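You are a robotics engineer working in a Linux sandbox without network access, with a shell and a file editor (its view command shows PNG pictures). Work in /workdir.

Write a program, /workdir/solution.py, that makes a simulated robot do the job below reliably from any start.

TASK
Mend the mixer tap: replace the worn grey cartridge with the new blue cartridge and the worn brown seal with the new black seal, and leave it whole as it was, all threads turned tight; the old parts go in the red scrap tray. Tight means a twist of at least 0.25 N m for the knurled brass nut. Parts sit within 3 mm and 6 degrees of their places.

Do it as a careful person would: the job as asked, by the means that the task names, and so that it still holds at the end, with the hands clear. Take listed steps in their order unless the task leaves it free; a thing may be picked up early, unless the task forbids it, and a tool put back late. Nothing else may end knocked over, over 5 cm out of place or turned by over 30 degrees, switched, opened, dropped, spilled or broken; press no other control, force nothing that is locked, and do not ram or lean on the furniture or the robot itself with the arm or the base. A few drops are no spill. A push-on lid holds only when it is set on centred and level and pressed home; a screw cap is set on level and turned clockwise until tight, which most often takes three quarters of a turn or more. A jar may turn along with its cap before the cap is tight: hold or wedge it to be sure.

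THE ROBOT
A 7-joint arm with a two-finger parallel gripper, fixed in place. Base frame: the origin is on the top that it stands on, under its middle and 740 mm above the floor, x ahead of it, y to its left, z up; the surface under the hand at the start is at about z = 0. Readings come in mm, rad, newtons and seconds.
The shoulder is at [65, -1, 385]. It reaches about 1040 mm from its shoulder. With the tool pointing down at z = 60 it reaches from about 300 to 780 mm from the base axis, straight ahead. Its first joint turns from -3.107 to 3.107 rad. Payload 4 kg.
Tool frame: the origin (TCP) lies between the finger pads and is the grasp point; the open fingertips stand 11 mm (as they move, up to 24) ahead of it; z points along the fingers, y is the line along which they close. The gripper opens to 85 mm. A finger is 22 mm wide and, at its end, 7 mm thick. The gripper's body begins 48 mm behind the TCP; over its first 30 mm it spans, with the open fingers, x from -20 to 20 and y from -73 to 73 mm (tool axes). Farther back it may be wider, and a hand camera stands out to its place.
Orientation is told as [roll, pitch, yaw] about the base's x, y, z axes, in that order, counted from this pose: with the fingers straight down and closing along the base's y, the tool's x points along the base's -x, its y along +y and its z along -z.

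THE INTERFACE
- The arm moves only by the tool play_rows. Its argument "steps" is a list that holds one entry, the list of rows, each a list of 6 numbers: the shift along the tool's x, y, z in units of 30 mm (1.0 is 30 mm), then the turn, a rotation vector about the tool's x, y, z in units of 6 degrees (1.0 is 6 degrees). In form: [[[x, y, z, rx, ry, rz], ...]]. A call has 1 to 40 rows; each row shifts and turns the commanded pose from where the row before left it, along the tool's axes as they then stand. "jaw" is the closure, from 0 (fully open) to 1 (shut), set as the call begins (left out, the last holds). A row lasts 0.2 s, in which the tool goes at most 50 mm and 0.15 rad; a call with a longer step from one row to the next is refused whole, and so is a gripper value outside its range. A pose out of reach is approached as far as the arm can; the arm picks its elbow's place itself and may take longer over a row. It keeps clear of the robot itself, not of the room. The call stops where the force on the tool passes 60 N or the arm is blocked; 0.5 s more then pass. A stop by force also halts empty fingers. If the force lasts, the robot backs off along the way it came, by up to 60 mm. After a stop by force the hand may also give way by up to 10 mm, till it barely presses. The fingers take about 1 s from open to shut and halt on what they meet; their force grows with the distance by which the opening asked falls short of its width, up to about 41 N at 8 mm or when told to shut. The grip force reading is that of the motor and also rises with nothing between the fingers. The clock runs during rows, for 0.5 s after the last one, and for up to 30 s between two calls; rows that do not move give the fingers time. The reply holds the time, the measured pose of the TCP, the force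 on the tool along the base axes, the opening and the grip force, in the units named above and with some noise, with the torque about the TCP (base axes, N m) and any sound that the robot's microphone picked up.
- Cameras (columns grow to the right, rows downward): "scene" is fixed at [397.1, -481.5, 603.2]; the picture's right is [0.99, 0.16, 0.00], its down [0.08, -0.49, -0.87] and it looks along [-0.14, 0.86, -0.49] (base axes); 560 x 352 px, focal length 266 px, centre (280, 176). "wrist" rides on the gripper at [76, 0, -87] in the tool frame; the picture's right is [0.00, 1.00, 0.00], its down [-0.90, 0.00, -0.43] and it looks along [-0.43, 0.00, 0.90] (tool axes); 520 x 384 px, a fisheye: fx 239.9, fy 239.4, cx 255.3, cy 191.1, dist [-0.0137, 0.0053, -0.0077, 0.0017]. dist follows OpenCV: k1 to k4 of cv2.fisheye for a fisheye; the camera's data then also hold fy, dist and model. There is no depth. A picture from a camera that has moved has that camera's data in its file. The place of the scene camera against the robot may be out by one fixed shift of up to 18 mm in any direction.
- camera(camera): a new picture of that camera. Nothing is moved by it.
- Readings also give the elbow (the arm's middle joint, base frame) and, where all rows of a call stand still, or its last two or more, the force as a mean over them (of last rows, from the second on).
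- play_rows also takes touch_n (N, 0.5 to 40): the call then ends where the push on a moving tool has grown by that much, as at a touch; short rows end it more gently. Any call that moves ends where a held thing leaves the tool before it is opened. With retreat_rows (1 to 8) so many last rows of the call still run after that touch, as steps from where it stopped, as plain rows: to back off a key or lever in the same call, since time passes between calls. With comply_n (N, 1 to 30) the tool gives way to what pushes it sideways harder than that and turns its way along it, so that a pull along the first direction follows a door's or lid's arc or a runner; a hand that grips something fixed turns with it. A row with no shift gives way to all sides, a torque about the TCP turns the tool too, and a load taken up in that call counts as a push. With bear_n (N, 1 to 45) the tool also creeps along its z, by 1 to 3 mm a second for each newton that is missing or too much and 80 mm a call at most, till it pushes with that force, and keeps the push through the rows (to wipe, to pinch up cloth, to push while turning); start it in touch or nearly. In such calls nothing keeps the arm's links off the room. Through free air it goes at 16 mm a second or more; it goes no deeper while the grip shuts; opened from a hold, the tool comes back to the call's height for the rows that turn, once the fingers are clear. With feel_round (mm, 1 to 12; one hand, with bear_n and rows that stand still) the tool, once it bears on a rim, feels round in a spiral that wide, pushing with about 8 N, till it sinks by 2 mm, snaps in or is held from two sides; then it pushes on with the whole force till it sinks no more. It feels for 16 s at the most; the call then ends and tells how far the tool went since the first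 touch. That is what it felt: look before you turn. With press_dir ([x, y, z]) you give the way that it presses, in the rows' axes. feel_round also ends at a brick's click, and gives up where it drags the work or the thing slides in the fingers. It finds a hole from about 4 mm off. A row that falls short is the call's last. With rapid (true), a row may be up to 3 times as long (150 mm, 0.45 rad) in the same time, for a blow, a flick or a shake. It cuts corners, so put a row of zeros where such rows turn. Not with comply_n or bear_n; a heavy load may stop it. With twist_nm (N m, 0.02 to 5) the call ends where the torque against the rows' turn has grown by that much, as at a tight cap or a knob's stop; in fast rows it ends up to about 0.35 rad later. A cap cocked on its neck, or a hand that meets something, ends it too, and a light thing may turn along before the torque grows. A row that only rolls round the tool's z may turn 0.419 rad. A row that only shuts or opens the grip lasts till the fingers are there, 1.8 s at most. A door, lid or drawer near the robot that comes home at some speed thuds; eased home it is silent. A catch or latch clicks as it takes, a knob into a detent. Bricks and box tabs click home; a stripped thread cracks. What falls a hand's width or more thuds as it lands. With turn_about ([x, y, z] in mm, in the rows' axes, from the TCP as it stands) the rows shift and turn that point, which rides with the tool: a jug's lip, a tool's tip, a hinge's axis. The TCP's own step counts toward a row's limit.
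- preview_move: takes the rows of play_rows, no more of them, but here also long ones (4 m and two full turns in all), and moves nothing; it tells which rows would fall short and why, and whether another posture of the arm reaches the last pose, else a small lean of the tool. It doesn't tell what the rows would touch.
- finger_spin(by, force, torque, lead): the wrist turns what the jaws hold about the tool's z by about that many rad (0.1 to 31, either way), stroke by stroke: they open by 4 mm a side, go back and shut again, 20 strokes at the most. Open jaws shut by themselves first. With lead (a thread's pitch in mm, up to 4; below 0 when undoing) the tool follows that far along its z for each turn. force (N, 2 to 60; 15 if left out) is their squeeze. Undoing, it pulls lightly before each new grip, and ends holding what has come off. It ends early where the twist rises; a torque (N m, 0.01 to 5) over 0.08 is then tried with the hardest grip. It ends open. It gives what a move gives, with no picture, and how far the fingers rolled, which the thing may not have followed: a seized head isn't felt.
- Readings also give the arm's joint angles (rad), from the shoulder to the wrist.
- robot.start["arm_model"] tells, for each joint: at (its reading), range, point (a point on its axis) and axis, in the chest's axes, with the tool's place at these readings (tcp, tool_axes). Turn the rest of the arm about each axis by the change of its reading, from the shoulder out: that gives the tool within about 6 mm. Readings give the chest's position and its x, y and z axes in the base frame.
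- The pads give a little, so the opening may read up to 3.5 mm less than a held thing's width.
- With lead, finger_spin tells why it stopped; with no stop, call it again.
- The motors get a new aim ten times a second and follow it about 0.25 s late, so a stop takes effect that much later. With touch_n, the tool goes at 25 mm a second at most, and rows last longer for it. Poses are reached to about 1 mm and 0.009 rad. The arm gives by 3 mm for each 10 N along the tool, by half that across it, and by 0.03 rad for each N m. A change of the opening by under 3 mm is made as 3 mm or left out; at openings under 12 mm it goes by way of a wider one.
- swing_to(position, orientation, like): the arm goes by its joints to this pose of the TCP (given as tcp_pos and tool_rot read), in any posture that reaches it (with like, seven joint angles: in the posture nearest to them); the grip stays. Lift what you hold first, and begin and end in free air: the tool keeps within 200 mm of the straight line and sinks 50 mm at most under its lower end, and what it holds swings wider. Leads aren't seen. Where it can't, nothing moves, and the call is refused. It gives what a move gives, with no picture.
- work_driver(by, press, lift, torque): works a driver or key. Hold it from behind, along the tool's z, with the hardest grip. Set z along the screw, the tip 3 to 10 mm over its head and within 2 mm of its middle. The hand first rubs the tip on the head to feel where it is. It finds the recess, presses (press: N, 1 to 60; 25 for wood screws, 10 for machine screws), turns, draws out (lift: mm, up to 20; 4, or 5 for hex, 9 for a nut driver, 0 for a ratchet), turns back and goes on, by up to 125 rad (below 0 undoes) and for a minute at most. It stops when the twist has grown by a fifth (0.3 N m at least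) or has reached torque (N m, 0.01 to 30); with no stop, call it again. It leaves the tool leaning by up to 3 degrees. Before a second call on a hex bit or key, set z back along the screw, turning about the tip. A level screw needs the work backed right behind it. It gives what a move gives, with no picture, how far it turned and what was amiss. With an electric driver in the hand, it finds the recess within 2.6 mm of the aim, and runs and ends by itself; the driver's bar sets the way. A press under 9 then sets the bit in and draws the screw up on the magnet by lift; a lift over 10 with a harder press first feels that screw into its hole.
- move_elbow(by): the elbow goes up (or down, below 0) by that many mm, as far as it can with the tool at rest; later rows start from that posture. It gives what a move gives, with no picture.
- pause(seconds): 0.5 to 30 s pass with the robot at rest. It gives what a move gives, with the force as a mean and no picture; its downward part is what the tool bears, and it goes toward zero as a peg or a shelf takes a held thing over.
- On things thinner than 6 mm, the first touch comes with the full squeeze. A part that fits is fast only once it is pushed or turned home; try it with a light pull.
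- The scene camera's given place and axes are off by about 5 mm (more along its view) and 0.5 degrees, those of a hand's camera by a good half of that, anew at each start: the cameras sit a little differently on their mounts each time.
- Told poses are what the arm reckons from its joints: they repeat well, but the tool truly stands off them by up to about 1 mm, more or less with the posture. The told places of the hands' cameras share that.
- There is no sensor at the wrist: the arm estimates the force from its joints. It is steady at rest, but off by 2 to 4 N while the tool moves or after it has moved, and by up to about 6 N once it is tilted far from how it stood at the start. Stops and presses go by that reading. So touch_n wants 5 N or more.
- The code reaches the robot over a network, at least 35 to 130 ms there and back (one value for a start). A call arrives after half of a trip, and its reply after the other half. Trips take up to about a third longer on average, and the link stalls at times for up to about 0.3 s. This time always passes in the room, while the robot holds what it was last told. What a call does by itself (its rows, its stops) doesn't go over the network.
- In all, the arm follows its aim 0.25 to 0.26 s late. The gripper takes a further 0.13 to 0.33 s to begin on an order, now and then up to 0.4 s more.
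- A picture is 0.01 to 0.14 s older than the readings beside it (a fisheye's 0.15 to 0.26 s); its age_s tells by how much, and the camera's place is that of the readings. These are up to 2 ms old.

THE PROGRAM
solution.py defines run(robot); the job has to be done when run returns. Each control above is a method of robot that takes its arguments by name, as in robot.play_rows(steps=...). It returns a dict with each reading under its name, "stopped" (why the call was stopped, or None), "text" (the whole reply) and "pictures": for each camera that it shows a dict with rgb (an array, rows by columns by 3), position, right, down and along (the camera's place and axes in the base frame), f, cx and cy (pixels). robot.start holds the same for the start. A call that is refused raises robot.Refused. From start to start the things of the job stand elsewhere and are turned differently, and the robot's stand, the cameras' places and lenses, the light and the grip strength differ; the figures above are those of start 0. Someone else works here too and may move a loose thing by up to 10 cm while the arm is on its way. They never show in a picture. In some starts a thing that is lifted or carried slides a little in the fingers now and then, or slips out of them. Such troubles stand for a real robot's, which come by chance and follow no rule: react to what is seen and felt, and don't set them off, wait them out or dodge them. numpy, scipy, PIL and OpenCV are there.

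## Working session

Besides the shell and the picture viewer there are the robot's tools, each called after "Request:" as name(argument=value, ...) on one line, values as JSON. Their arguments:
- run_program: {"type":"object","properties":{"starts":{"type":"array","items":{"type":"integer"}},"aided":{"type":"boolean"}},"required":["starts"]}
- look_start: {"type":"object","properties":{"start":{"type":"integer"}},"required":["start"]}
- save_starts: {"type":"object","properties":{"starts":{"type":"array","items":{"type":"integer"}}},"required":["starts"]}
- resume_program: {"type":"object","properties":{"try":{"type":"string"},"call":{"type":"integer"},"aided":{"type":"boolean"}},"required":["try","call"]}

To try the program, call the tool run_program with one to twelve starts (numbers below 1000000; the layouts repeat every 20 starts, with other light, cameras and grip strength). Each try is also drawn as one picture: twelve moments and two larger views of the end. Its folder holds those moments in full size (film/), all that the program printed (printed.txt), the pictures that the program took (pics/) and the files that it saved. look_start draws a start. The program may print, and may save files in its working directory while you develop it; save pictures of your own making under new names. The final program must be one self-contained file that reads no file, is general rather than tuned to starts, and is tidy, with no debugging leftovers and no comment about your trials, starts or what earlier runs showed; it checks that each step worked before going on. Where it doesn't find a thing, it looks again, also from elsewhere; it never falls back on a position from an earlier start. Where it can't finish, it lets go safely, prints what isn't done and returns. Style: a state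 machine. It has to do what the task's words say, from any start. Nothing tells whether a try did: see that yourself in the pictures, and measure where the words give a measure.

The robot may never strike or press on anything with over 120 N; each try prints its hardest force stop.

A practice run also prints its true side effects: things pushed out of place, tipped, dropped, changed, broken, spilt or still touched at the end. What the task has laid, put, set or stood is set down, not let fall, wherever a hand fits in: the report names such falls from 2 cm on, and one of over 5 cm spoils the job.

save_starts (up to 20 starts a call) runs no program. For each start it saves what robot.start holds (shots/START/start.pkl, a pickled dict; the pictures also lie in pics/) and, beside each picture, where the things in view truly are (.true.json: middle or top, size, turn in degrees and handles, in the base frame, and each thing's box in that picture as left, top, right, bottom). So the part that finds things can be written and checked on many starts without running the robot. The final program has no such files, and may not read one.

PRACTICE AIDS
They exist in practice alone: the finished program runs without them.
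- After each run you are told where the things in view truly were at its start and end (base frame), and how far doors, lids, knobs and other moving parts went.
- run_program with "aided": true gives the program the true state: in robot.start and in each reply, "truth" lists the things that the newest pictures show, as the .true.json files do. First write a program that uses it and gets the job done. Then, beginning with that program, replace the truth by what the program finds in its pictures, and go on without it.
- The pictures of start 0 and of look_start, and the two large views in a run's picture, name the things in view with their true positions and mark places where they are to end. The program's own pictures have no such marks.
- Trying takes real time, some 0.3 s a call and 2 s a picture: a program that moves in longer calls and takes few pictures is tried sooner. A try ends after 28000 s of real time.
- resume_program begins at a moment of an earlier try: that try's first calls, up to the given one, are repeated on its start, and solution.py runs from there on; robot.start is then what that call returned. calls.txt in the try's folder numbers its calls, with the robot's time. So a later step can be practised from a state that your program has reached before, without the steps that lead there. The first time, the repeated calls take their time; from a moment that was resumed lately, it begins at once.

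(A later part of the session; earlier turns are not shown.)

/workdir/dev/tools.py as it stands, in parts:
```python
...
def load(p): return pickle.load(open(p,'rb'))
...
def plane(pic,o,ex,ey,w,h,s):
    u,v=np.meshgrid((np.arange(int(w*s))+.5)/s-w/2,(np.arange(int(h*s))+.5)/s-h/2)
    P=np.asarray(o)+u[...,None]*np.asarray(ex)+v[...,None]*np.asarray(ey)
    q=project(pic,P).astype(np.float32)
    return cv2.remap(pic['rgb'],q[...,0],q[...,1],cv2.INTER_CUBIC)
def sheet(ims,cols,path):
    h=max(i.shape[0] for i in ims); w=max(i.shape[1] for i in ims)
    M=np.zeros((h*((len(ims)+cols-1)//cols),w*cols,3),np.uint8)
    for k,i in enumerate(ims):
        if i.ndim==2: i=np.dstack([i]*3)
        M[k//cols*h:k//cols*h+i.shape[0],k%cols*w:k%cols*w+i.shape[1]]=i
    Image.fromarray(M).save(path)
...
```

View /tmp/a.png

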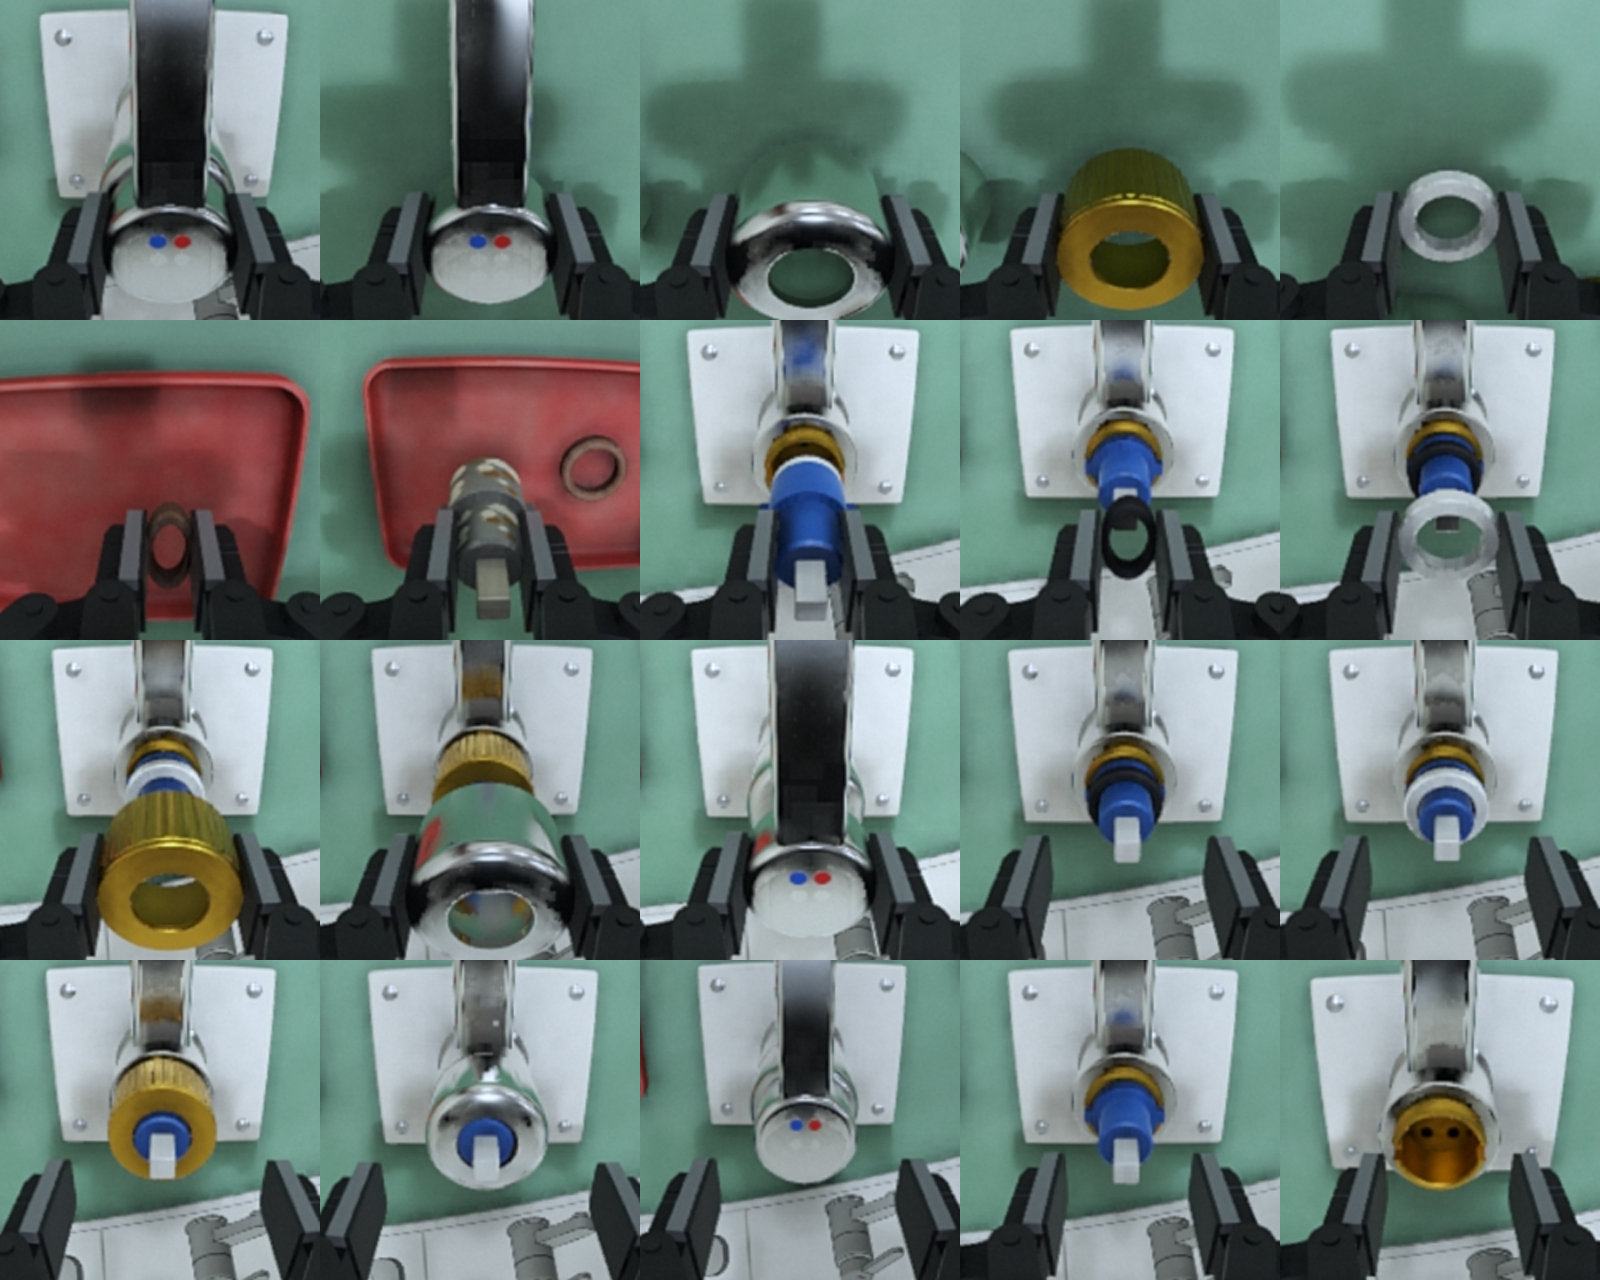

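```bash
cd /workdir/dev; cat > t1.py <<'E'
from tools import *
import glob,os
for d in ['016_start15']:
    fs=sorted(glob.glob(f'../runs/{d}/*.pkl'),key=os.path.getmtime)
    order='over0 cal5 handle_tap handle_grip handle_up handle_move_lost handle_look0 handle_look1 handle_gripx handle_upx handle_over handle_parked shroud_tap shroud_over nut_over ring_over oldseal_tap oldseal_up oldseal_over oldseal_parked oldcart_tap oldcart_over oldcart_parked empty'.split()
    for n in order:
        p=f'../runs/{d}/{n}.pkl'
        if not os.path.exists(p): continue
        t={x['name']:x for x in load(p)['truth']}
        print(n,[(k[:8],t[k]['centre'],t[k]['yaw']) for k in t if 'scrap' in k or 'brown' in k])
s=load('../shots/0/start.pkl')
print(s.keys()); import json; print(json.dumps(s['arm_model']))
E
python t1.py; head -12 ../runs/016_start15/log.txt | cut -c1-250
```

```text
over0 [('red scra', [504.0, -454.0, 8.0], -51.0)]
cal5 [('red scra', [504.0, -454.0, 8.0], -51.0)]
handle_tap [('red scra', [504.0, -454.0, 8.0], -51.0)]
handle_grip [('red scra', [504.0, -454.0, 8.0], -51.0)]
handle_up [('red scra', [504.0, -454.0, 8.0], -51.0)]
handle_move_lost [('red scra', [538.0, -474.0, 8.0], -42.0)]
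handle_look0 [('red scra', [538.0, -474.0, 8.0], -42.0)]
handle_look1 [('red scra', [538.0, -474.0, 8.0], -42.0)]
handle_gripx [('red scra', [538.0, -474.0, 8.0], -42.0)]
handle_upx [('red scra', [538.0, -474.0, 8.0], -42.0)]
handle_over [('red scra', [538.0, -474.0, 8.0], -42.0)]
handle_parked [('red scra', [538.0, -474.0, 8.0], -42.0)]
shroud_tap [('red scra', [538.0, -474.0, 8.0], -42.0)]
shroud_over [('red scra', [538.0, -474.0, 8.0], -42.0)]
nut_over [('red scra', [538.0, -474.0, 8.0], -42.0)]
ring_over [('red scra', [538.0, -474.0, 8.0], -42.0)]
oldseal_tap [('worn bro', [401.0, -294.0, 87.0], -51.0), ('red scra', [538.0, -474.0, 8.0], -42.0)]
oldseal_up [('worn bro', [401.0, -294.0, 150.0], -53.0), ('red scra', [538.0, -474.0, 8.0], -42.0)]
oldseal_over [('worn bro', [489.0, -436.0, 39.0], -53.0), ('red scra', [538.0, -474.0, 8.0], -42.0)]
oldseal_parked [('worn bro', [494.0, -438.0, 20.0], -138.0), ('red scra', [539.0, -474.0, 8.0], -42.0)]
oldcart_tap [('worn bro', [494.0, -438.0, 20.0], -138.0), ('red scra', [539.0, -474.0, 8.0], -42.0)]
oldcart_over [('worn bro', [494.0, -438.0, 20.0], -138.0), ('red scra', [539.0, -474.0, 8.0], -42.0)]
oldcart_parked [('worn bro', [494.0, -438.0, 20.0], -138.0), ('red scra', [539.0, -474.0, 8.0], -42.0)]
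empty [('worn bro', [494.0, -438.0, 20.0], -138.0), ('red scra', [539.0, -474.0, 8.0], -42.0)]
dict_keys(['stopped', 'text', 'clock', 'tcp_pos', 'tool_rot', 'ft_force', 'ft_torque', 'width', 'finger_force', 'joint angles', 'elbow', 'chest position', 'chest axes', 'pictures', 'arm_model'])
{"at": [1.46049, 0.37717, -0.09809, 1.49889, 0.03752, 1.26641, 1.57882], "range": [[-3.05433, 3.05433], [-2.19911, 2.19911], [-3.05433, 3.05433], [0.03491, 2.53073], [-3.05433, 3.05433], [-2.04204, 2.04204], [-3.05433, 3.05433]], "point": [[60.0, 0.0, -128.3], [65.3, -0.6, 0.0], [80.2, 75.7, 195.6], [82.4, 152.9, 391.4], [77.5, 351.9, 329.4], [78.1, 453.0, 297.8], [77.9, 453.1, 130.3]], "axis": [[0.0, 0.0, 1.0], [-0.9939, 0.1101, 0.0], [-0.0405, -0.3661, -0.9297], [-0.9992, 0.019, 0.0361], [-0.0073, -0.9543, 0.2987], [-1.0, 0.0078, 0.0002], [0.0002, -0.001, 1.0]], "slides": [false, false, false, false, false, false, false], "tcp": [77.9, 453.3, -11.7], "tool_axes": [[-1.0, -0.0003, 0.0002], [-0.0003, 1.0, 0.001], [-0.0002, 0.001, -1.0]]}
  LOST handle_move stopped in row 6: the held thing left the tool; the commanded pose is now the measured one at [ 135. -153.  164.] []
     lies [81. 53. 13.] tilt 0 yaw -99.0 [0.0, 25.0]
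 handle t 84.5 ([31.3, -0.1, 12.2], 0, -1) ([30.6, -0.6, 12.7], 0, -1) ([32.1, 1.1, 11.9], 0, 0) w 42.0
 shroud t 107.0 ([-0.1, 0.0, 10.3], 0, 0) ([0.1, -0.1, 10.3], 0, 0) ([0.3, -0.0, 9.9], 0, 0) w 50.9
 nut t 217.9 ([-0.2, 0.2, 14.6], 0, 3) ([-0.6, 0.3, 14.5], 0, 3) ([0.2, 0.1, 15.0], 0, 3) w 44.9
 ring t 240.0 ([-0.3, 0.1, 21.2], 0, 1) ([0.1, -0.6, 21.3], 0, 1) ([0.5, 0.5, 21.2], 0, 1) w 34.8
  SLID oldseal t 268.6 ([-0.3, 0.5, 9.3], 7, 0) ([-0.0, -0.0, 10.3], 20, -2) ([0.8, -0.3, 10.4], 20, -2) w 16.1
 oldcart t 289.1 ([-0.2, 0.2, 20.8], 2, 0) ([-0.3, -0.1, 21.2], 1, 0) ([-0.2, -0.0, 21.2], 0, -6) w 21.6
 cart_on t 317.9 ([-0.3, -0.2, 23.1], 0, 0) ([0.0, -0.5, 23.0], 0, 0) ([0.1, -0.3, 23.6], 0, 0) w 22.1
   seated 0.0 [-1.0, 2.5, 18.4] 22.1 
   done ([0.0, 0.0, 89.0], 0.0, 0)
Traceback (most recent call last):
```

```bash
cd /workdir/dev; cat > t2.py <<'E'
from tools import *
ims=[]
for d,n in [('016_start9','cal2'),('016_start9','cal3'),('016_start9','cal5'),('016_start9','empty'),('016_start2','cal2'),('016_start5','cal4')]:
    p=load(f'../runs/{d}/{n}.pkl'); t={x['name']:x for x in load(f'../runs/{d}/cal5.pkl')['truth']}
    S=t['chrome shroud']; ty=math.radians(S['yaw']); c=np.array(S['centre'])*[1,1,0]
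    ex=np.array([math.cos(ty),math.sin(ty),0]); ey=np.array([-math.sin(ty),math.cos(ty),0])
    ims.append(plane(p,c+[0,0,8],ex,-ey,170,170,3))
sheet(ims,3,'/tmp/a.png')
for x in t.values(): print(x)
E
python t2.py
```

```text
{'name': 'new blue cartridge', 'centre': [386.0, 47.0, 40.0], 'size': [36.0, 30.0, 72.0], 'yaw': -29.0, 'tilt': 0, 'foot_top_z': [4.0, 76.0]}
{'name': 'new black seal', 'centre': [336.0, 75.0, 8.0], 'size': [33.0, 33.0, 8.0], 'yaw': -29.0, 'tilt': 0, 'foot_top_z': [4.0, 12.0]}
{'name': 'chrome shroud', 'centre': [506.0, 216.0, 87.0], 'size': [51.0, 51.0, 38.0], 'yaw': 7.0, 'tilt': 0, 'foot_top_z': [68.0, 106.0]}
{'name': 'mixer handle', 'centre': [510.0, 185.0, 119.0], 'size': [42.0, 104.0, 25.0], 'yaw': 7.0, 'tilt': 2, 'foot_top_z': [105.0, 133.0]}
{'name': 'red scrap tray', 'centre': [697.0, 219.0, 8.0], 'size': [150.0, 110.0, 16.0], 'yaw': 7.0, 'tilt': 0, 'foot_top_z': [0.0, 16.0]}
{'name': 'tap leaflet', 'centre': [543.0, 445.0, 133.0], 'size': [420.0, 193.0, 265.0], 'yaw': 9.0, 'tilt': 0, 'foot_top_z': [0.0, 265.0]}
{'name': 'spares tray', 'centre': [360.0, 62.0, 8.0], 'size': [150.0, 110.0, 16.0], 'yaw': -29.0, 'tilt': 0, 'foot_top_z': [0.0, 16.0]}
```

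View /tmp/a.png

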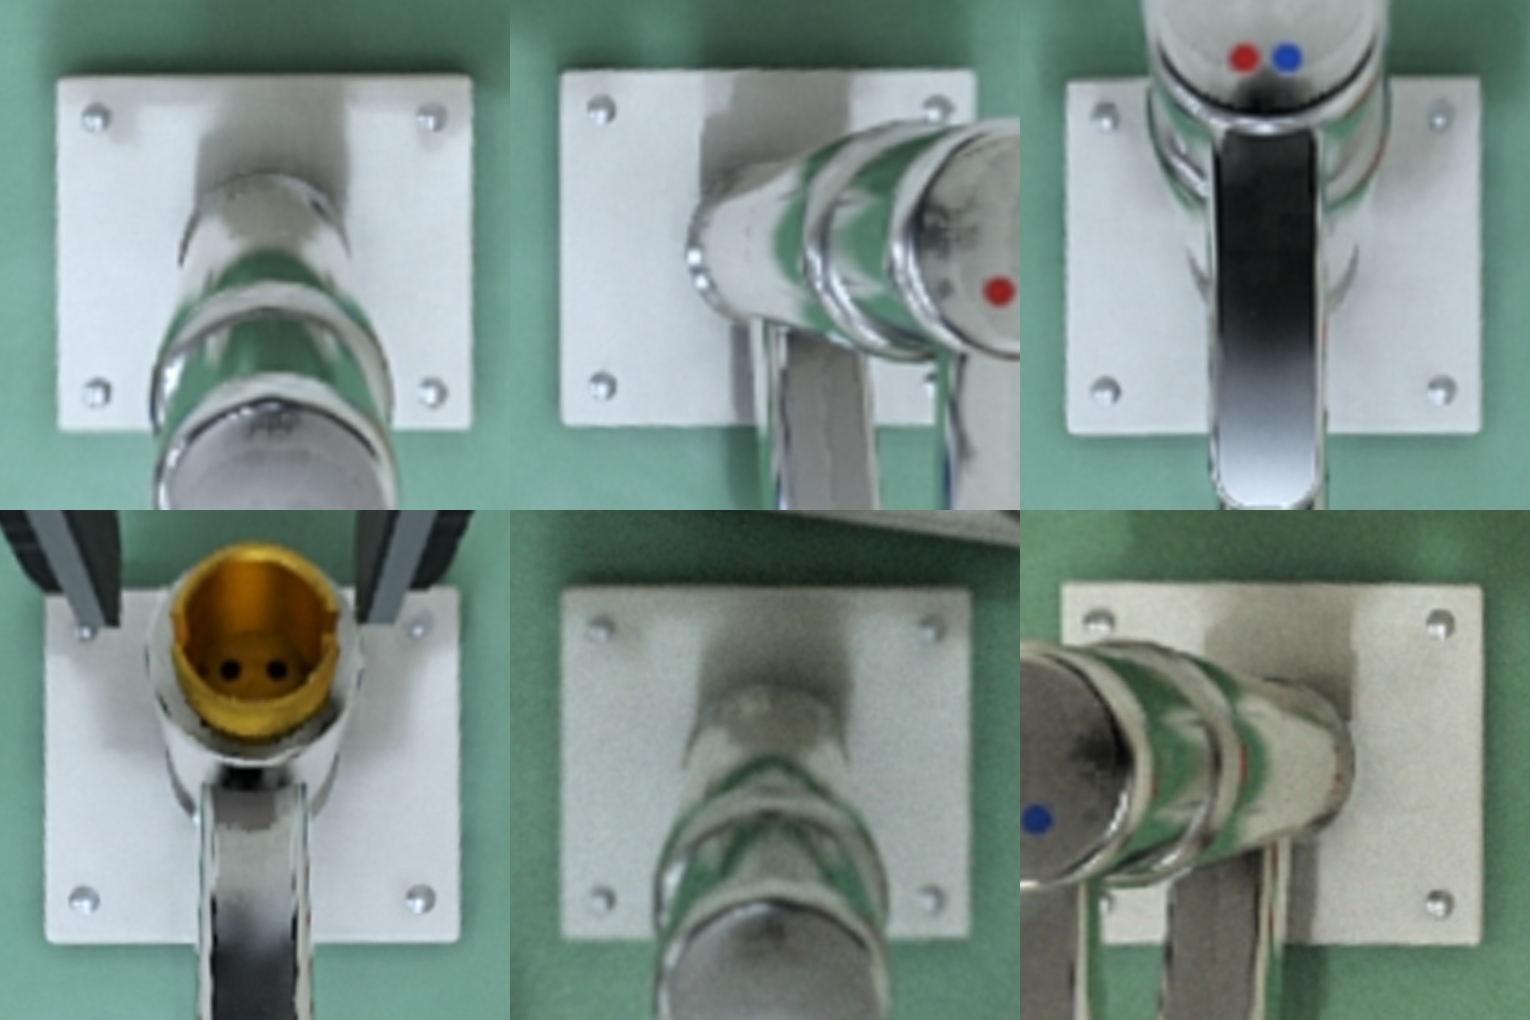

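```bash
cd /workdir/dev; cat > vis0.py <<'E'
import math, numpy as np, cv2
from scipy.spatial.transform import Rotation as Rot
from scipy.optimize import least_squares
def rot_z(a): c,s=math.cos(a),math.sin(a); return np.array([[c,-s,0],[s,c,0],[0,0,1.]])
class View:
    def __init__(s,pic,mount=np.zeros(6)):
        s.rgb=pic['rgb'].astype(np.float32); s.pic=pic
        s.told=np.array(pic['position'],float), np.array([pic['right'],pic['down'],pic['along']],float)
        s.f=np.array([pic['f'],pic.get('fy') or pic['f']]); s.c=np.array([pic['cx'],pic['cy']]); s.k=pic.get('dist') if pic.get('model')=='fisheye' else None
        s.mount(mount)
    def mount(s,m):
        s.pos=s.told[0]+m[:3]@s.told[1]; s.axes=Rot.from_rotvec(m[3:]).as_matrix()@s.told[1]
    def project(s,P):
        d=(np.asarray(P,float)-s.pos)@s.axes.T
        if s.k is None: return d[...,:2]/np.maximum(d[...,2:],1e-6)*s.f+s.c
        r=np.hypot(d[...,0],d[...,1]); t=np.arctan2(r,d[...,2]); t2=t*t; k=s.k
        return d[...,:2]*(t*(1+t2*(k[0]+t2*(k[1]+t2*(k[2]+t2*k[3]))))/np.maximum(r,1e-9))[...,None]*s.f+s.c
    def rays(s,q):
        u=(np.asarray(q,float)-s.c)/s.f
        if s.k is None: d=np.concatenate([u,np.ones_like(u[...,:1])],-1)
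        else:
            r=np.hypot(u[...,0],u[...,1]); t=r.copy(); k=s.k
            for _ in range(6): t2=t*t; t=r/(1+t2*(k[0]+t2*(k[1]+t2*(k[2]+t2*k[3]))))
            d=np.concatenate([u*(np.sin(t)/np.maximum(r,1e-9))[...,None],np.cos(t)[...,None]],-1)
        return d@s.axes
    def on_plane(s,q,z):
        d=s.rays(q); return s.pos+d*((z-s.pos[2])/d[...,2])[...,None]
def sample(img,q,how=cv2.INTER_LINEAR):
    q=np.asarray(q,np.float32); sh=q.shape[:-1]; n=int(np.prod(sh)); w=1024; pad=(-n)%w
    f=np.concatenate([q.reshape(-1,2),np.zeros((pad,2),np.float32)]).reshape(-1,w,2)
    return cv2.remap(img,f,None,how).reshape(n+pad,*img.shape[2:])[:n].reshape(sh+img.shape[2:])
E
cat > c1.py <<'E'
from tools import *
from vis0 import *
import sys
G=float(sys.argv[1]); OFF=float(sys.argv[2])
def outline(a,b,h):
    t=np.linspace(-.9,.9,37); P=[];N=[]
    for s in (-1,1):
        P+=[[s*a,u*b,h] for u in t]; N+=[[s,0,0]]*len(t)
        P+=[[u*a,s*b,h] for u in t if s>0 or abs(u*a)>20]; N+=[[0,s,0] for u in t if s>0 or abs(u*70)>20]
    return np.array(P),np.array(N,float)
U,N=outline(70,60,1); U=U/[70,60,1]
def world(x,P): return P@rot_z(x[8]).T+[x[6],x[7],0]
def edges(v,x,dims,reach):
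    P=world(x,U*dims); n3=N@rot_z(x[8]).T; q=v.project(P); t=v.project(P+np.cross([0,0,1],n3))-q
    n=np.stack([t[:,1],-t[:,0]],1); n/=np.linalg.norm(n,axis=1)[:,None]; n*=np.sign(((v.project(P+n3)-q)*n).sum(1))[:,None]
    s=np.arange(-reach-2,reach+2.01,.25); Q=q[:,None]+s[None,:,None]*n[:,None]
    I=sample(cv2.GaussianBlur((v.rgb/255)**G,(0,0),0.7),Q,cv2.INTER_CUBIC); r=I[...,0]
    g=r[:,:-4]-r[:,4:]; k=g[:,6:-6].argmax(1)+6; i=np.arange(len(k))
    w=np.clip(g[i[:,None],k[:,None]+np.arange(-5,6)]-0.5*g[i,k][:,None],0,None); so=s[k+2]+.25*(w*np.arange(-5,6)).sum(1)/np.maximum(w.sum(1),1e-9)
    ins=sample(v.rgb,q+(so-3)[:,None]*n); out=sample(v.rgb,q+(so+4)[:,None]*n)
    gi=ins[:,1]/(ins[:,0]+1); go=out[:,1]/(out[:,0]+1)
    ok=(go>gi*1.12)&(g[i,k]>0)&(ins[:,0]>out[:,0]*1.2)
    return ok,q+so[:,None]*n,n
def dot(v,P,ch):
    q=v.project(P); x0,y0=(q-22).astype(int); c=v.rgb[y0:y0+45,x0:x0+45]
    m=c[...,ch]-(c.sum(2)-c[...,ch])/2; m=cv2.GaussianBlur(m,(0,0),.7); j,i=np.unravel_index(cv2.GaussianBlur(m,(0,0),1.5).argmax(),m.shape)
    n,L=cv2.connectedComponents((m>.4*m[j,i]).astype(np.uint8)); w=(L==L[j,i])*np.clip(m-.4*m[j,i],0,.4*m[j,i]); Y,X=np.mgrid[:45,:45]
    return np.array([x0+(w*X).sum()/w.sum(),y0+(w*Y).sum()/w.sum()]),m[j,i]
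out={}
for d in ['015_start0']+[f'016_start{k}' for k in (1,2,4,5,6,9,10,15)]:
    pics=[load(f'../runs/{d}/cal{k}.pkl') for k in range(6)]; V=[View(p) for p in pics]
    for v in V: v.c=v.c+OFF
    S={x['name']:x for x in pics[5]['truth']}['chrome shroud']
    x=np.array([0,0,0,0,0,0,*S['centre'][:2],math.radians(S['yaw']),70,60,5, -3.5,-8,127,3.5,-8,127.])
    D=[[dot(v,world(x,x[12+3*j:15+3*j]),ch) for j,ch in enumerate((0,2))] for v in V]
    for reach in (8,4,2):
        for v in V: v.mount(x[:6])
        E=[edges(v,x,x[9:12],reach) for v in V]
        def res(x):
            r=[]
            for v,(ok,q,n),dd in zip(V,E,D):
                v.mount(x[:6]); r.append(((v.project(world(x,U*x[9:12]))-q)*n).sum(1)[ok]/.3)
                r.append((v.project(world(x,x[12:].reshape(2,3)))-[dd[0][0],dd[1][0]]).ravel()/.12)
            return np.concatenate(r+[x[:3]/3,x[3:6]/.006])
        s=least_squares(res,x,loss='soft_l1',x_scale=[1]*3+[.005]*3+[1,1,.01]+[1]*9); x=s.x
    np.set_printoptions(precision=2,suppress=True,linewidth=200)
    print(d,x[:3],np.degrees(x[3:6]),'tap',x[6:8]-S['centre'][:2],round(math.degrees(x[8])-S['yaw'],2),'plate',x[9:12],'dots',x[12:],'rms',round(np.median(np.abs(s.fun))*.3,2),len(s.fun))
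    out[d]=x
pickle.dump(out,open('cal.pkl','wb'))
E
python c1.py 1 0; python c1.py 2.2 0; python c1.py 1 -0.5
```

```text
015_start0 [ 1.43  2.26 -2.75] [-0.36 -0.2  -0.37] tap [ 1.27 -0.09] -0.61 plate [69.67 59.78  9.45] dots [ -3.46  -8.66 136.33   3.48  -8.66 136.29] rms 0.12 732
016_start1 [ 3.15  0.75 -0.52] [ 0.26 -0.22 -0.04] tap [-0.41  0.31] -0.17 plate [69.4  59.54  9.46] dots [ -2.87  -8.61 135.42   3.99  -8.69 135.49] rms 0.12 728
016_start2 [ -2.09   7.51 -16.33] [-0.04 -0.33 -0.12] tap [-0.57 -0.11] -0.07 plate [69.5  59.63 20.86] dots [ -3.09  -8.63 147.1    3.68  -8.64 147.2 ] rms 0.12 730
016_start4 [  1.46 -14.65  29.93] [-0.05 -0.2  -0.15] tap [-0.18  0.58] -0.73 plate [ 69.52  59.66 -24.01] dots [ -3.32  -8.43 102.38   3.55  -8.49 102.37] rms 0.15 729
016_start5 [-0.66  2.28 -2.59] [-0.28 -0.19  0.02] tap [-0.14  0.19] -0.23 plate [69.55 59.74 12.6 ] dots [ -3.33  -8.63 139.42   3.52  -8.65 139.48] rms 0.13 732
016_start6 [ 0.38  0.9  -7.96] [0.32 0.07 0.1 ] tap [ 0.79 -0.17] 0.27 plate [69.89 59.95  8.66] dots [ -3.61  -8.72 135.26   3.42  -8.7  135.28] rms 0.13 731
016_start9 [-2.74 -0.7  -2.74] [ 0.38 -0.15 -0.14] tap [0.88 1.11] 0.05 plate [69.57 59.71  8.79] dots [ -3.72  -8.75 134.92   3.11  -8.74 135.06] rms 0.13 727
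016_start10 [-2.28  1.83  1.16] [-0.01  0.08 -0.59] tap [-0.58 -0.47] -0.73 plate [69.6  59.67 -4.05] dots [ -3.06  -8.5  122.96   3.73  -8.52 123.04] rms 0.13 731
016_start15 [ 1.05 -0.16 -1.56] [ 0.07 -0.15  0.06] tap [0.18 0.51] 0.01 plate [69.43 59.46  4.52] dots [ -3.48  -8.56 130.4    3.43  -8.6  130.41] rms 0.1 734
015_start0 [ 1.49  2.87 -3.8 ] [-0.35 -0.18 -0.43] tap [ 1.27 -0.18] -0.68 plate [69.35 59.44 11.15] dots [ -3.4   -8.59 137.75   3.52  -8.58 137.7 ] rms 0.11 731
016_start1 [3.13 0.11 0.59] [ 0.3  -0.23 -0.04] tap [-0.44  0.2 ] -0.16 plate [69.03 59.16  8.66] dots [ -2.83  -8.5  134.19   4.02  -8.58 134.26] rms 0.12 728
016_start2 [ -2.09   8.39 -17.53] [-0.04 -0.33 -0.12] tap [-0.69 -0.19] -0.07 plate [68.89 58.99 23.15] dots [ -3.04  -8.46 148.99   3.72  -8.48 149.13] rms 0.12 727
016_start4 [  1.45 -12.48  26.03] [-0.06 -0.2  -0.14] tap [-0.21  0.67] -0.73 plate [ 69.07  59.19 -18.78] dots [ -3.26  -8.31 107.21   3.58  -8.39 107.23] rms 0.15 728
016_start5 [-0.67  2.63 -2.64] [-0.3  -0.19  0.02] tap [-0.16  0.11] -0.22 plate [69.07 59.25 13.58] dots [ -3.29  -8.52 139.99   3.54  -8.53 140.1 ] rms 0.13 730
016_start6 [ 0.41  1.2  -8.28] [0.32 0.08 0.08] tap [ 0.73 -0.25] 0.25 plate [69.57 59.6   9.53] dots [ -3.56  -8.61 135.91   3.46  -8.61 135.91] rms 0.12 732
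016_start9 [-2.68 -0.46 -3.35] [ 0.41 -0.13 -0.18] tap [0.93 1.01] -0.01 plate [69.24 59.32  9.81] dots [ -3.68  -8.64 135.64   3.15  -8.62 135.8 ] rms 0.14 727
016_start10 [-2.39  2.33  0.4 ] [ 0.01  0.04 -0.52] tap [-0.65 -0.54] -0.65 plate [69.05 59.1  -2.24] dots [ -2.99  -8.4  124.18   3.78  -8.43 124.28] rms 0.11 730
016_start15 [ 1.01 -0.02 -1.34] [ 0.07 -0.16  0.08] tap [0.06 0.46] 0.04 plate [68.89 58.87  5.23] dots [ -3.44  -8.4  130.62   3.46  -8.44 130.63] rms 0.1 733
015_start0 [ 1.33  2.2  -2.73] [-0.48 -0.11 -0.3 ] tap [ 1.27 -0.09] -0.54 plate [69.68 59.79  9.39] dots [ -3.45  -8.66 136.25   3.48  -8.66 136.21] rms 0.12 732
016_start1 [ 3.11  0.68 -0.52] [ 0.15 -0.12 -0.01] tap [-0.41  0.31] -0.15 plate [69.42 59.56  9.42] dots [ -2.86  -8.62 135.34   3.99  -8.7  135.42] rms 0.12 728
016_start2 [ -2.12   7.28 -15.96] [-0.15 -0.22 -0.09] tap [-0.57 -0.11] -0.05 plate [69.51 59.64 20.41] dots [ -3.09  -8.63 146.61   3.69  -8.64 146.71] rms 0.12 730
016_start4 [  1.4  -14.66  29.87] [-0.16 -0.1  -0.1 ] tap [-0.18  0.58] -0.7 plate [ 69.54  59.67 -23.98] dots [ -3.32  -8.43 102.39   3.56  -8.49 102.37] rms 0.15 729
016_start5 [-0.72  2.25 -2.62] [-0.4  -0.08  0.06] tap [-0.14  0.19] -0.2 plate [69.57 59.75 12.58] dots [ -3.33  -8.64 139.39   3.52  -8.65 139.44] rms 0.13 732
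016_start6 [ 0.31  0.84 -7.97] [0.21 0.17 0.15] tap [ 0.79 -0.17] 0.31 plate [69.91 59.96  8.62] dots [ -3.61  -8.72 135.19   3.42  -8.71 135.21] rms 0.13 731
016_start9 [-2.81 -0.71 -2.77] [ 0.27 -0.05 -0.09] tap [0.88 1.11] 0.08 plate [69.58 59.72  8.82] dots [ -3.72  -8.75 134.92   3.12  -8.74 135.06] rms 0.13 727
016_start10 [-2.45  1.75  1.22] [-0.12  0.15 -0.48] tap [-0.58 -0.47] -0.62 plate [69.62 59.68 -4.14] dots [ -3.06  -8.5  122.83   3.74  -8.53 122.9 ] rms 0.13 731
016_start15 [ 0.99 -0.23 -1.55] [-0.04 -0.05  0.1 ] tap [0.18 0.51] 0.05 plate [69.45 59.47  4.47] dots [ -3.49  -8.56 130.32   3.43  -8.6  130.32] rms 0.1 734
```

```bash
cd /workdir/dev; sed -i 's/s.c=np.array(\[pic\[.cx.\],pic\[.cy.\]\])/s.c=np.array([pic["cx"],pic["cy"]])-0.5/' vis0.py
sed -e 's/+\[x\[:3\]\/3,x\[3:6\]\/.006\])/+[x[:3]\/[3,3,6],x[3:6]\/.006,(x[9:12]-[69.55,59.68,5])\/[.15,.15,.01]])/' c1.py > c2.py; python c2.py 1 0 | cut -c1-200
cat > ov.py <<'E'
from tools import *
from vis0 import *
CAL=pickle.load(open('cal.pkl','rb'))
def getv(d,n):
    p=load(f'../runs/{d}/{n}.pkl'); return View(p,CAL[d][:6])
def zoom(v,centre,half,s,curves=()):
    q=v.project(centre); x0,y0=(q-half).round().astype(int)
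    M=np.array([[1/s,0,x0+.5/s-.5],[0,1/s,y0+.5/s-.5]]); im=cv2.warpAffine(v.pic['rgb'],M,(int(2*half*s),int(2*half*s)),flags=cv2.INTER_CUBIC|cv2.WARP_INVERSE_MAP)
    for P,col in curves:
        for u in (v.project(P)-[x0,y0]+.5)*s-.5: cv2.circle(im,(int(round(u[0]*8)),int(round(u[1]*8))),7,col,-1,cv2.LINE_AA,3)
    return im
def circle(c,r,z,n=40):
    t=np.linspace(0,2*np.pi,n,endpoint=False); return np.stack([c[0]+r*np.cos(t),c[1]+r*np.sin(t),z+0*t],1)
E
cat > t3.py <<'E'
from ov import *
d='016_start9'; c=CAL[d][6:8]; ims=[]
M=(255,0,255); C=(0,255,255)
for n,z,cs in [('nut_tap',90,[(22.5,101),(22.5,69),(12.5,101),(11,107)]),('shroud_tap',90,[(25.5,68),(13,106),(25.5,98)]),('ring_tap',95,[(17.5,98),(17.5,91),(11,107),(16.5,83)]),('oldseal_tap',95,[(16.5,87),(11,107)]),('cart_done',95,[(15,83),(11,107),(18.5,79),(6.36,125)]),('handle_tap',120,[(21,106),(21,126),(17,131)])]:
    v=getv(d,n); ims.append(zoom(v,[*c,z],52,5,[(circle(c,r,h),(M,C)[i%2]) for i,(r,h) in enumerate(cs)]))
sheet(ims,3,'/tmp/a.png')
E
python t3.py
```

```text
015_start0 [1.34 0.3  1.44] [-0.48 -0.11 -0.31] tap [ 1.26 -0.09] -0.55 plate [69.63 59.74  5.  ] dots [ -3.45  -8.65 131.78   3.48  -8.65 131.73] rms 0.12 735
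016_start1 [ 3.12 -1.24  3.2 ] [ 0.16 -0.11 -0.01] tap [-0.42  0.31] -0.15 plate [69.48 59.62  5.  ] dots [ -2.87  -8.64 131.     4.    -8.71 131.08] rms 0.12 731
016_start2 [-2.1   0.6  -2.14] [-0.14 -0.21 -0.1 ] tap [-0.54 -0.11] -0.06 plate [69.53 59.66  5.  ] dots [ -3.08  -8.64 131.21   3.68  -8.64 131.32] rms 0.13 733
016_start4 [ 1.37 -2.28  3.76] [-0.15 -0.1  -0.08] tap [-0.19  0.57] -0.68 plate [69.53 59.65  5.  ] dots [ -3.32  -8.44 131.29   3.56  -8.5  131.24] rms 0.15 733
016_start5 [-0.69 -1.05  4.27] [-0.39 -0.08  0.06] tap [-0.14  0.21] -0.2 plate [69.55 59.74  5.  ] dots [ -3.34  -8.63 131.76   3.52  -8.65 131.82] rms 0.13 735
016_start6 [ 0.31 -0.71 -4.16] [0.18 0.17 0.15] tap [ 0.79 -0.17] 0.31 plate [69.77 59.84  5.  ] dots [ -3.61  -8.69 131.4    3.41  -8.69 131.4 ] rms 0.13 734
016_start9 [-2.8  -2.34  0.72] [ 0.26 -0.05 -0.1 ] tap [0.88 1.12] 0.08 plate [69.57 59.71  5.  ] dots [ -3.72  -8.75 131.1    3.12  -8.73 131.24] rms 0.13 730
016_start10 [-2.42  5.71 -6.89] [-0.13  0.15 -0.5 ] tap [-0.58 -0.47] -0.64 plate [69.58 59.65  5.  ] dots [ -3.06  -8.5  131.92   3.73  -8.53 132.  ] rms 0.13 734
016_start15 [ 0.99 -0.01 -2.34] [-0.03 -0.05  0.1 ] tap [0.18 0.51] 0.05 plate [69.53 59.54  5.  ] dots [ -3.49  -8.58 130.96   3.44  -8.62 130.96] rms 0.1 737
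```

View /tmp/a.png

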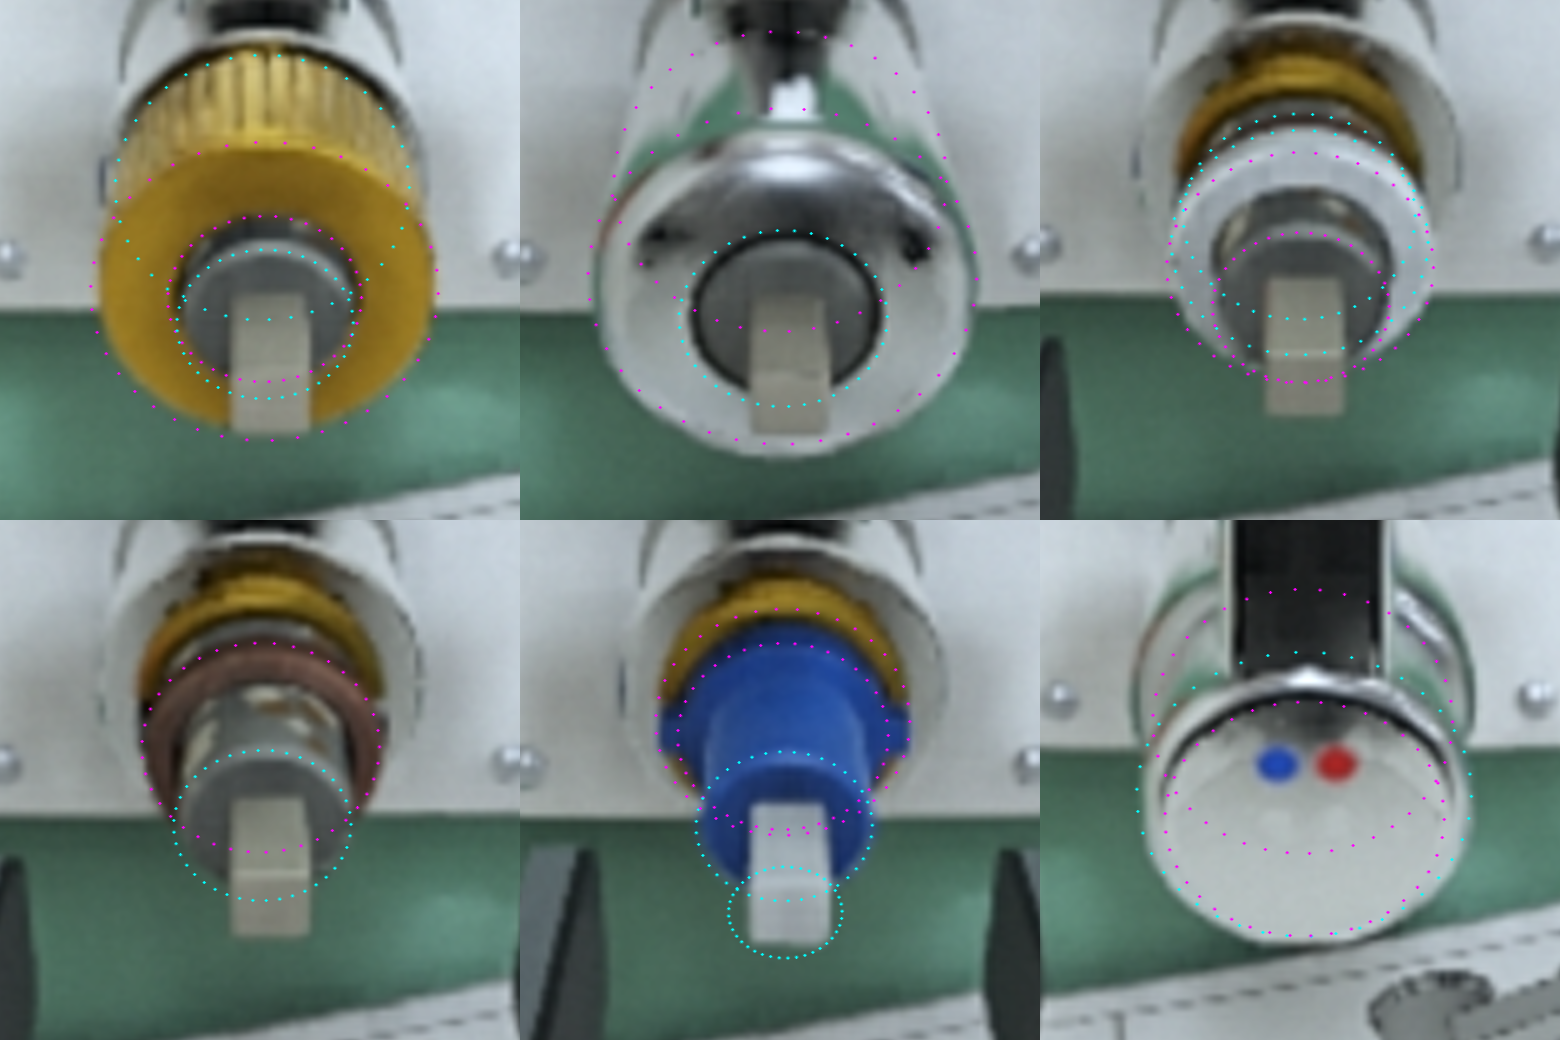

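```bash
cd /workdir/dev; cat > t4.py <<'E'
from ov import *
N={'cart':'new blue cartridge','seal':'new black seal','ring':'pressure ring','nut':'knurled brass nut','shroud':'chrome shroud','handle':'mixer handle'}
ims=[]
for d in ['016_start1','016_start2','016_start10']:
    for k,n in N.items():
        v=getv(d,k+'_look1'); t={x['name']:x for x in v.pic['truth']}[n]
        ims.append(zoom(v,t['centre'],65 if k=='handle' else 43.5,2 if k=='handle' else 3))
for d,n,nm in [('016_start6','handle_move_lost','mixer handle'),('016_start15','handle_move_lost','mixer handle'),('016_start15','oldseal_parked','worn brown seal'),('016_start9','oldcart_parked','worn grey cartridge'),('016_start5','seal_done','new black seal'),('016_start5','ring_done','pressure ring')]:
    v=getv(d,n); t={x['name']:x for x in v.pic['truth']}[nm]; ims.append(zoom(v,t['centre'],43.5,3)); print(t)
sheet(ims,6,'/tmp/a.png')
E
python t4.py
```

```text
{'name': 'mixer handle', 'centre': [738.0, -16.0, 16.0], 'size': [42.0, 104.0, 25.0], 'yaw': -131.0, 'tilt': 90, 'foot_top_z': [-12.0, 45.0]}
{'name': 'mixer handle', 'centre': [493.0, -324.0, 13.0], 'size': [42.0, 104.0, 25.0], 'yaw': -150.0, 'tilt': 0, 'foot_top_z': [0.0, 25.0]}
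{'name': 'worn brown seal', 'centre': [494.0, -438.0, 20.0], 'size': [33.0, 33.0, 8.0], 'yaw': -138.0, 'tilt': 90, 'foot_top_z': [0.0, 40.0]}
{'name': 'worn grey cartridge', 'centre': [376.0, 666.0, 40.0], 'size': [36.0, 30.0, 72.0], 'yaw': 40.0, 'tilt': 0, 'foot_top_z': [4.0, 76.0]}
{'name': 'new black seal', 'centre': [506.0, 217.0, 105.0], 'size': [33.0, 33.0, 8.0], 'yaw': -36.0, 'tilt': 16, 'foot_top_z': [95.0, 116.0]}
{'name': 'pressure ring', 'centre': [506.0, 216.0, 111.0], 'size': [35.0, 35.0, 7.0], 'yaw': 8.0, 'tilt': 9, 'foot_top_z': [105.0, 118.0]}
```

View /tmp/a.png

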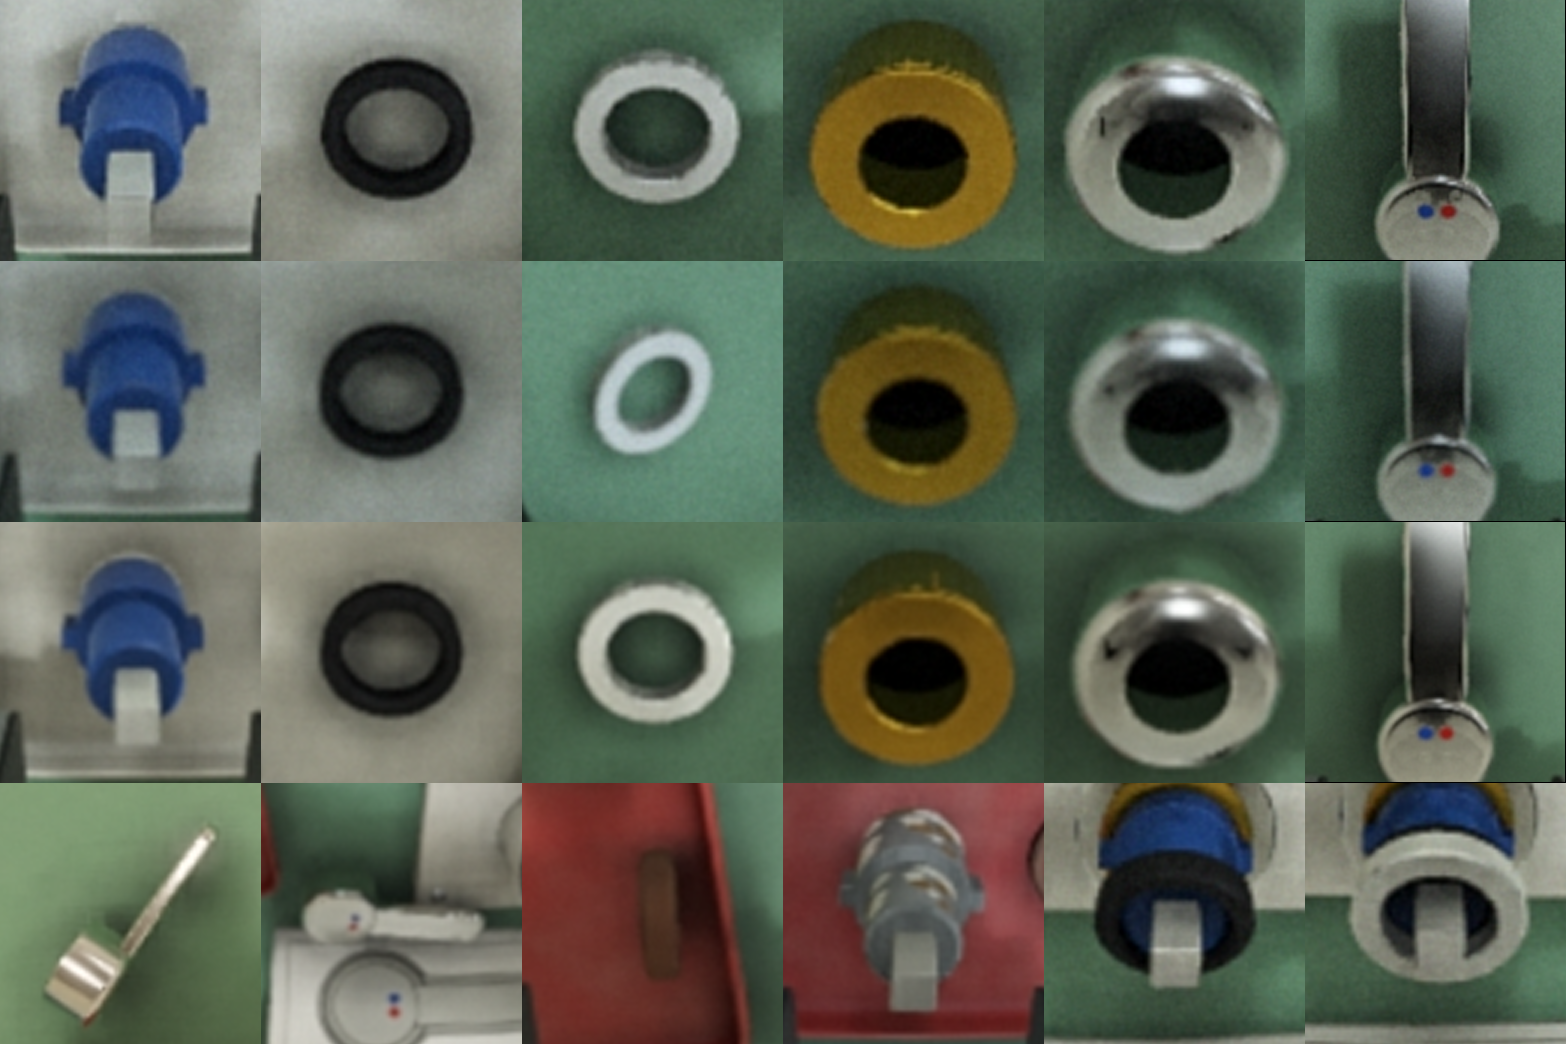

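```bash
cd /workdir; sed -n 1,5p runs/016_start9/calls.txt | cut -c1-200; for s in 1 2 5 9 10 4 15; do python - <<E
import pickle,re
p=pickle.load(open('runs/016_start$s/empty.pkl','rb'))
L=open('runs/016_start$s/calls.txt').read().split('\n')
cams=[l for l in L if 'camera' in l]
import json,glob
for i,f in enumerate(sorted(glob.glob('runs/016_start$s/pics/*.json'))):
    j=json.load(open(f))
    if abs(j['position'][0]-p['position'][0])+abs(j['position'][1]-p['position'][1])+abs(j['position'][2]-p['position'][2])<0.2: print($s,f,i,len(cams),cams[i-2][:80] if i-2<len(cams) else '')
E
done; ls runs/016_start9/pics | head -8
```

```text
1 1.3 s play_rows
2 7.7 s play_rows
3 9.8 s swing_to
4 9.9 s camera
5 10.0 s camera
1 runs/016_start1/pics/236_wrist.json 40 76 204 279.9 s camera
2 runs/016_start2/pics/248_wrist.json 40 77 215 284.9 s camera
5 runs/016_start5/pics/231_wrist.json 40 76 199 270.3 s camera
9 runs/016_start9/pics/252_wrist.json 40 76 218 311.4 s camera
10 runs/016_start10/pics/240_wrist.json 40 76 207 291.9 s camera
4 runs/016_start4/pics/244_wrist.json 40 45 213 292.4 s camera
15 runs/016_start15/pics/257_wrist.json 46 51 225 300.3 s camera
000_scene.json
000_scene.png
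000_wrist.json
000_wrist.png
005_wrist.json
005_wrist.png
006_scene.json
006_scene.png
```

```bash
cd /workdir; for s in 1 2 5 9 10 4 15; do grep camera runs/016_start$s/calls.txt | sed -n "$([ $s = 15 ] && echo 46 || echo 40)p"; done; sed -n '/^246/,/^256/p' runs/016_start9/calls.txt | head -12; wc -l runs/016_start9/calls.txt; cat runs/016_start9/pics/252_wrist.json | head -c 600
```

```text
210 285.1 s camera
221 290.2 s camera
205 275.5 s camera
224 319.0 s camera
213 297.6 s camera
219 298.1 s camera
231 306.5 s camera
246 342.2 s play_rows
247 343.0 s play_rows
248 344.8 s play_rows
249 345.7 s swing_to
250 346.9 s play_rows
251 347.1 s camera
252 347.9 s play_rows
253 349.3 s play_rows
254 349.4 s camera
255 350.2 s play_rows
256 351.1 s play_rows
427 runs/016_start9/calls.txt
{"position": [253.6, 477.2, 203.3], "right": [-0.7401, -0.6722, -0.0164], "down": [-0.6123, 0.6636, 0.4298], "along": [-0.2781, 0.3281, -0.9027], "f": 239.9, "cx": 255.3, "cy": 191.1, "fy": 239.4, "dist": [-0.0137, 0.0053, -0.0077, 0.0017], "model": "fisheye", "age_s": 0.178}
```

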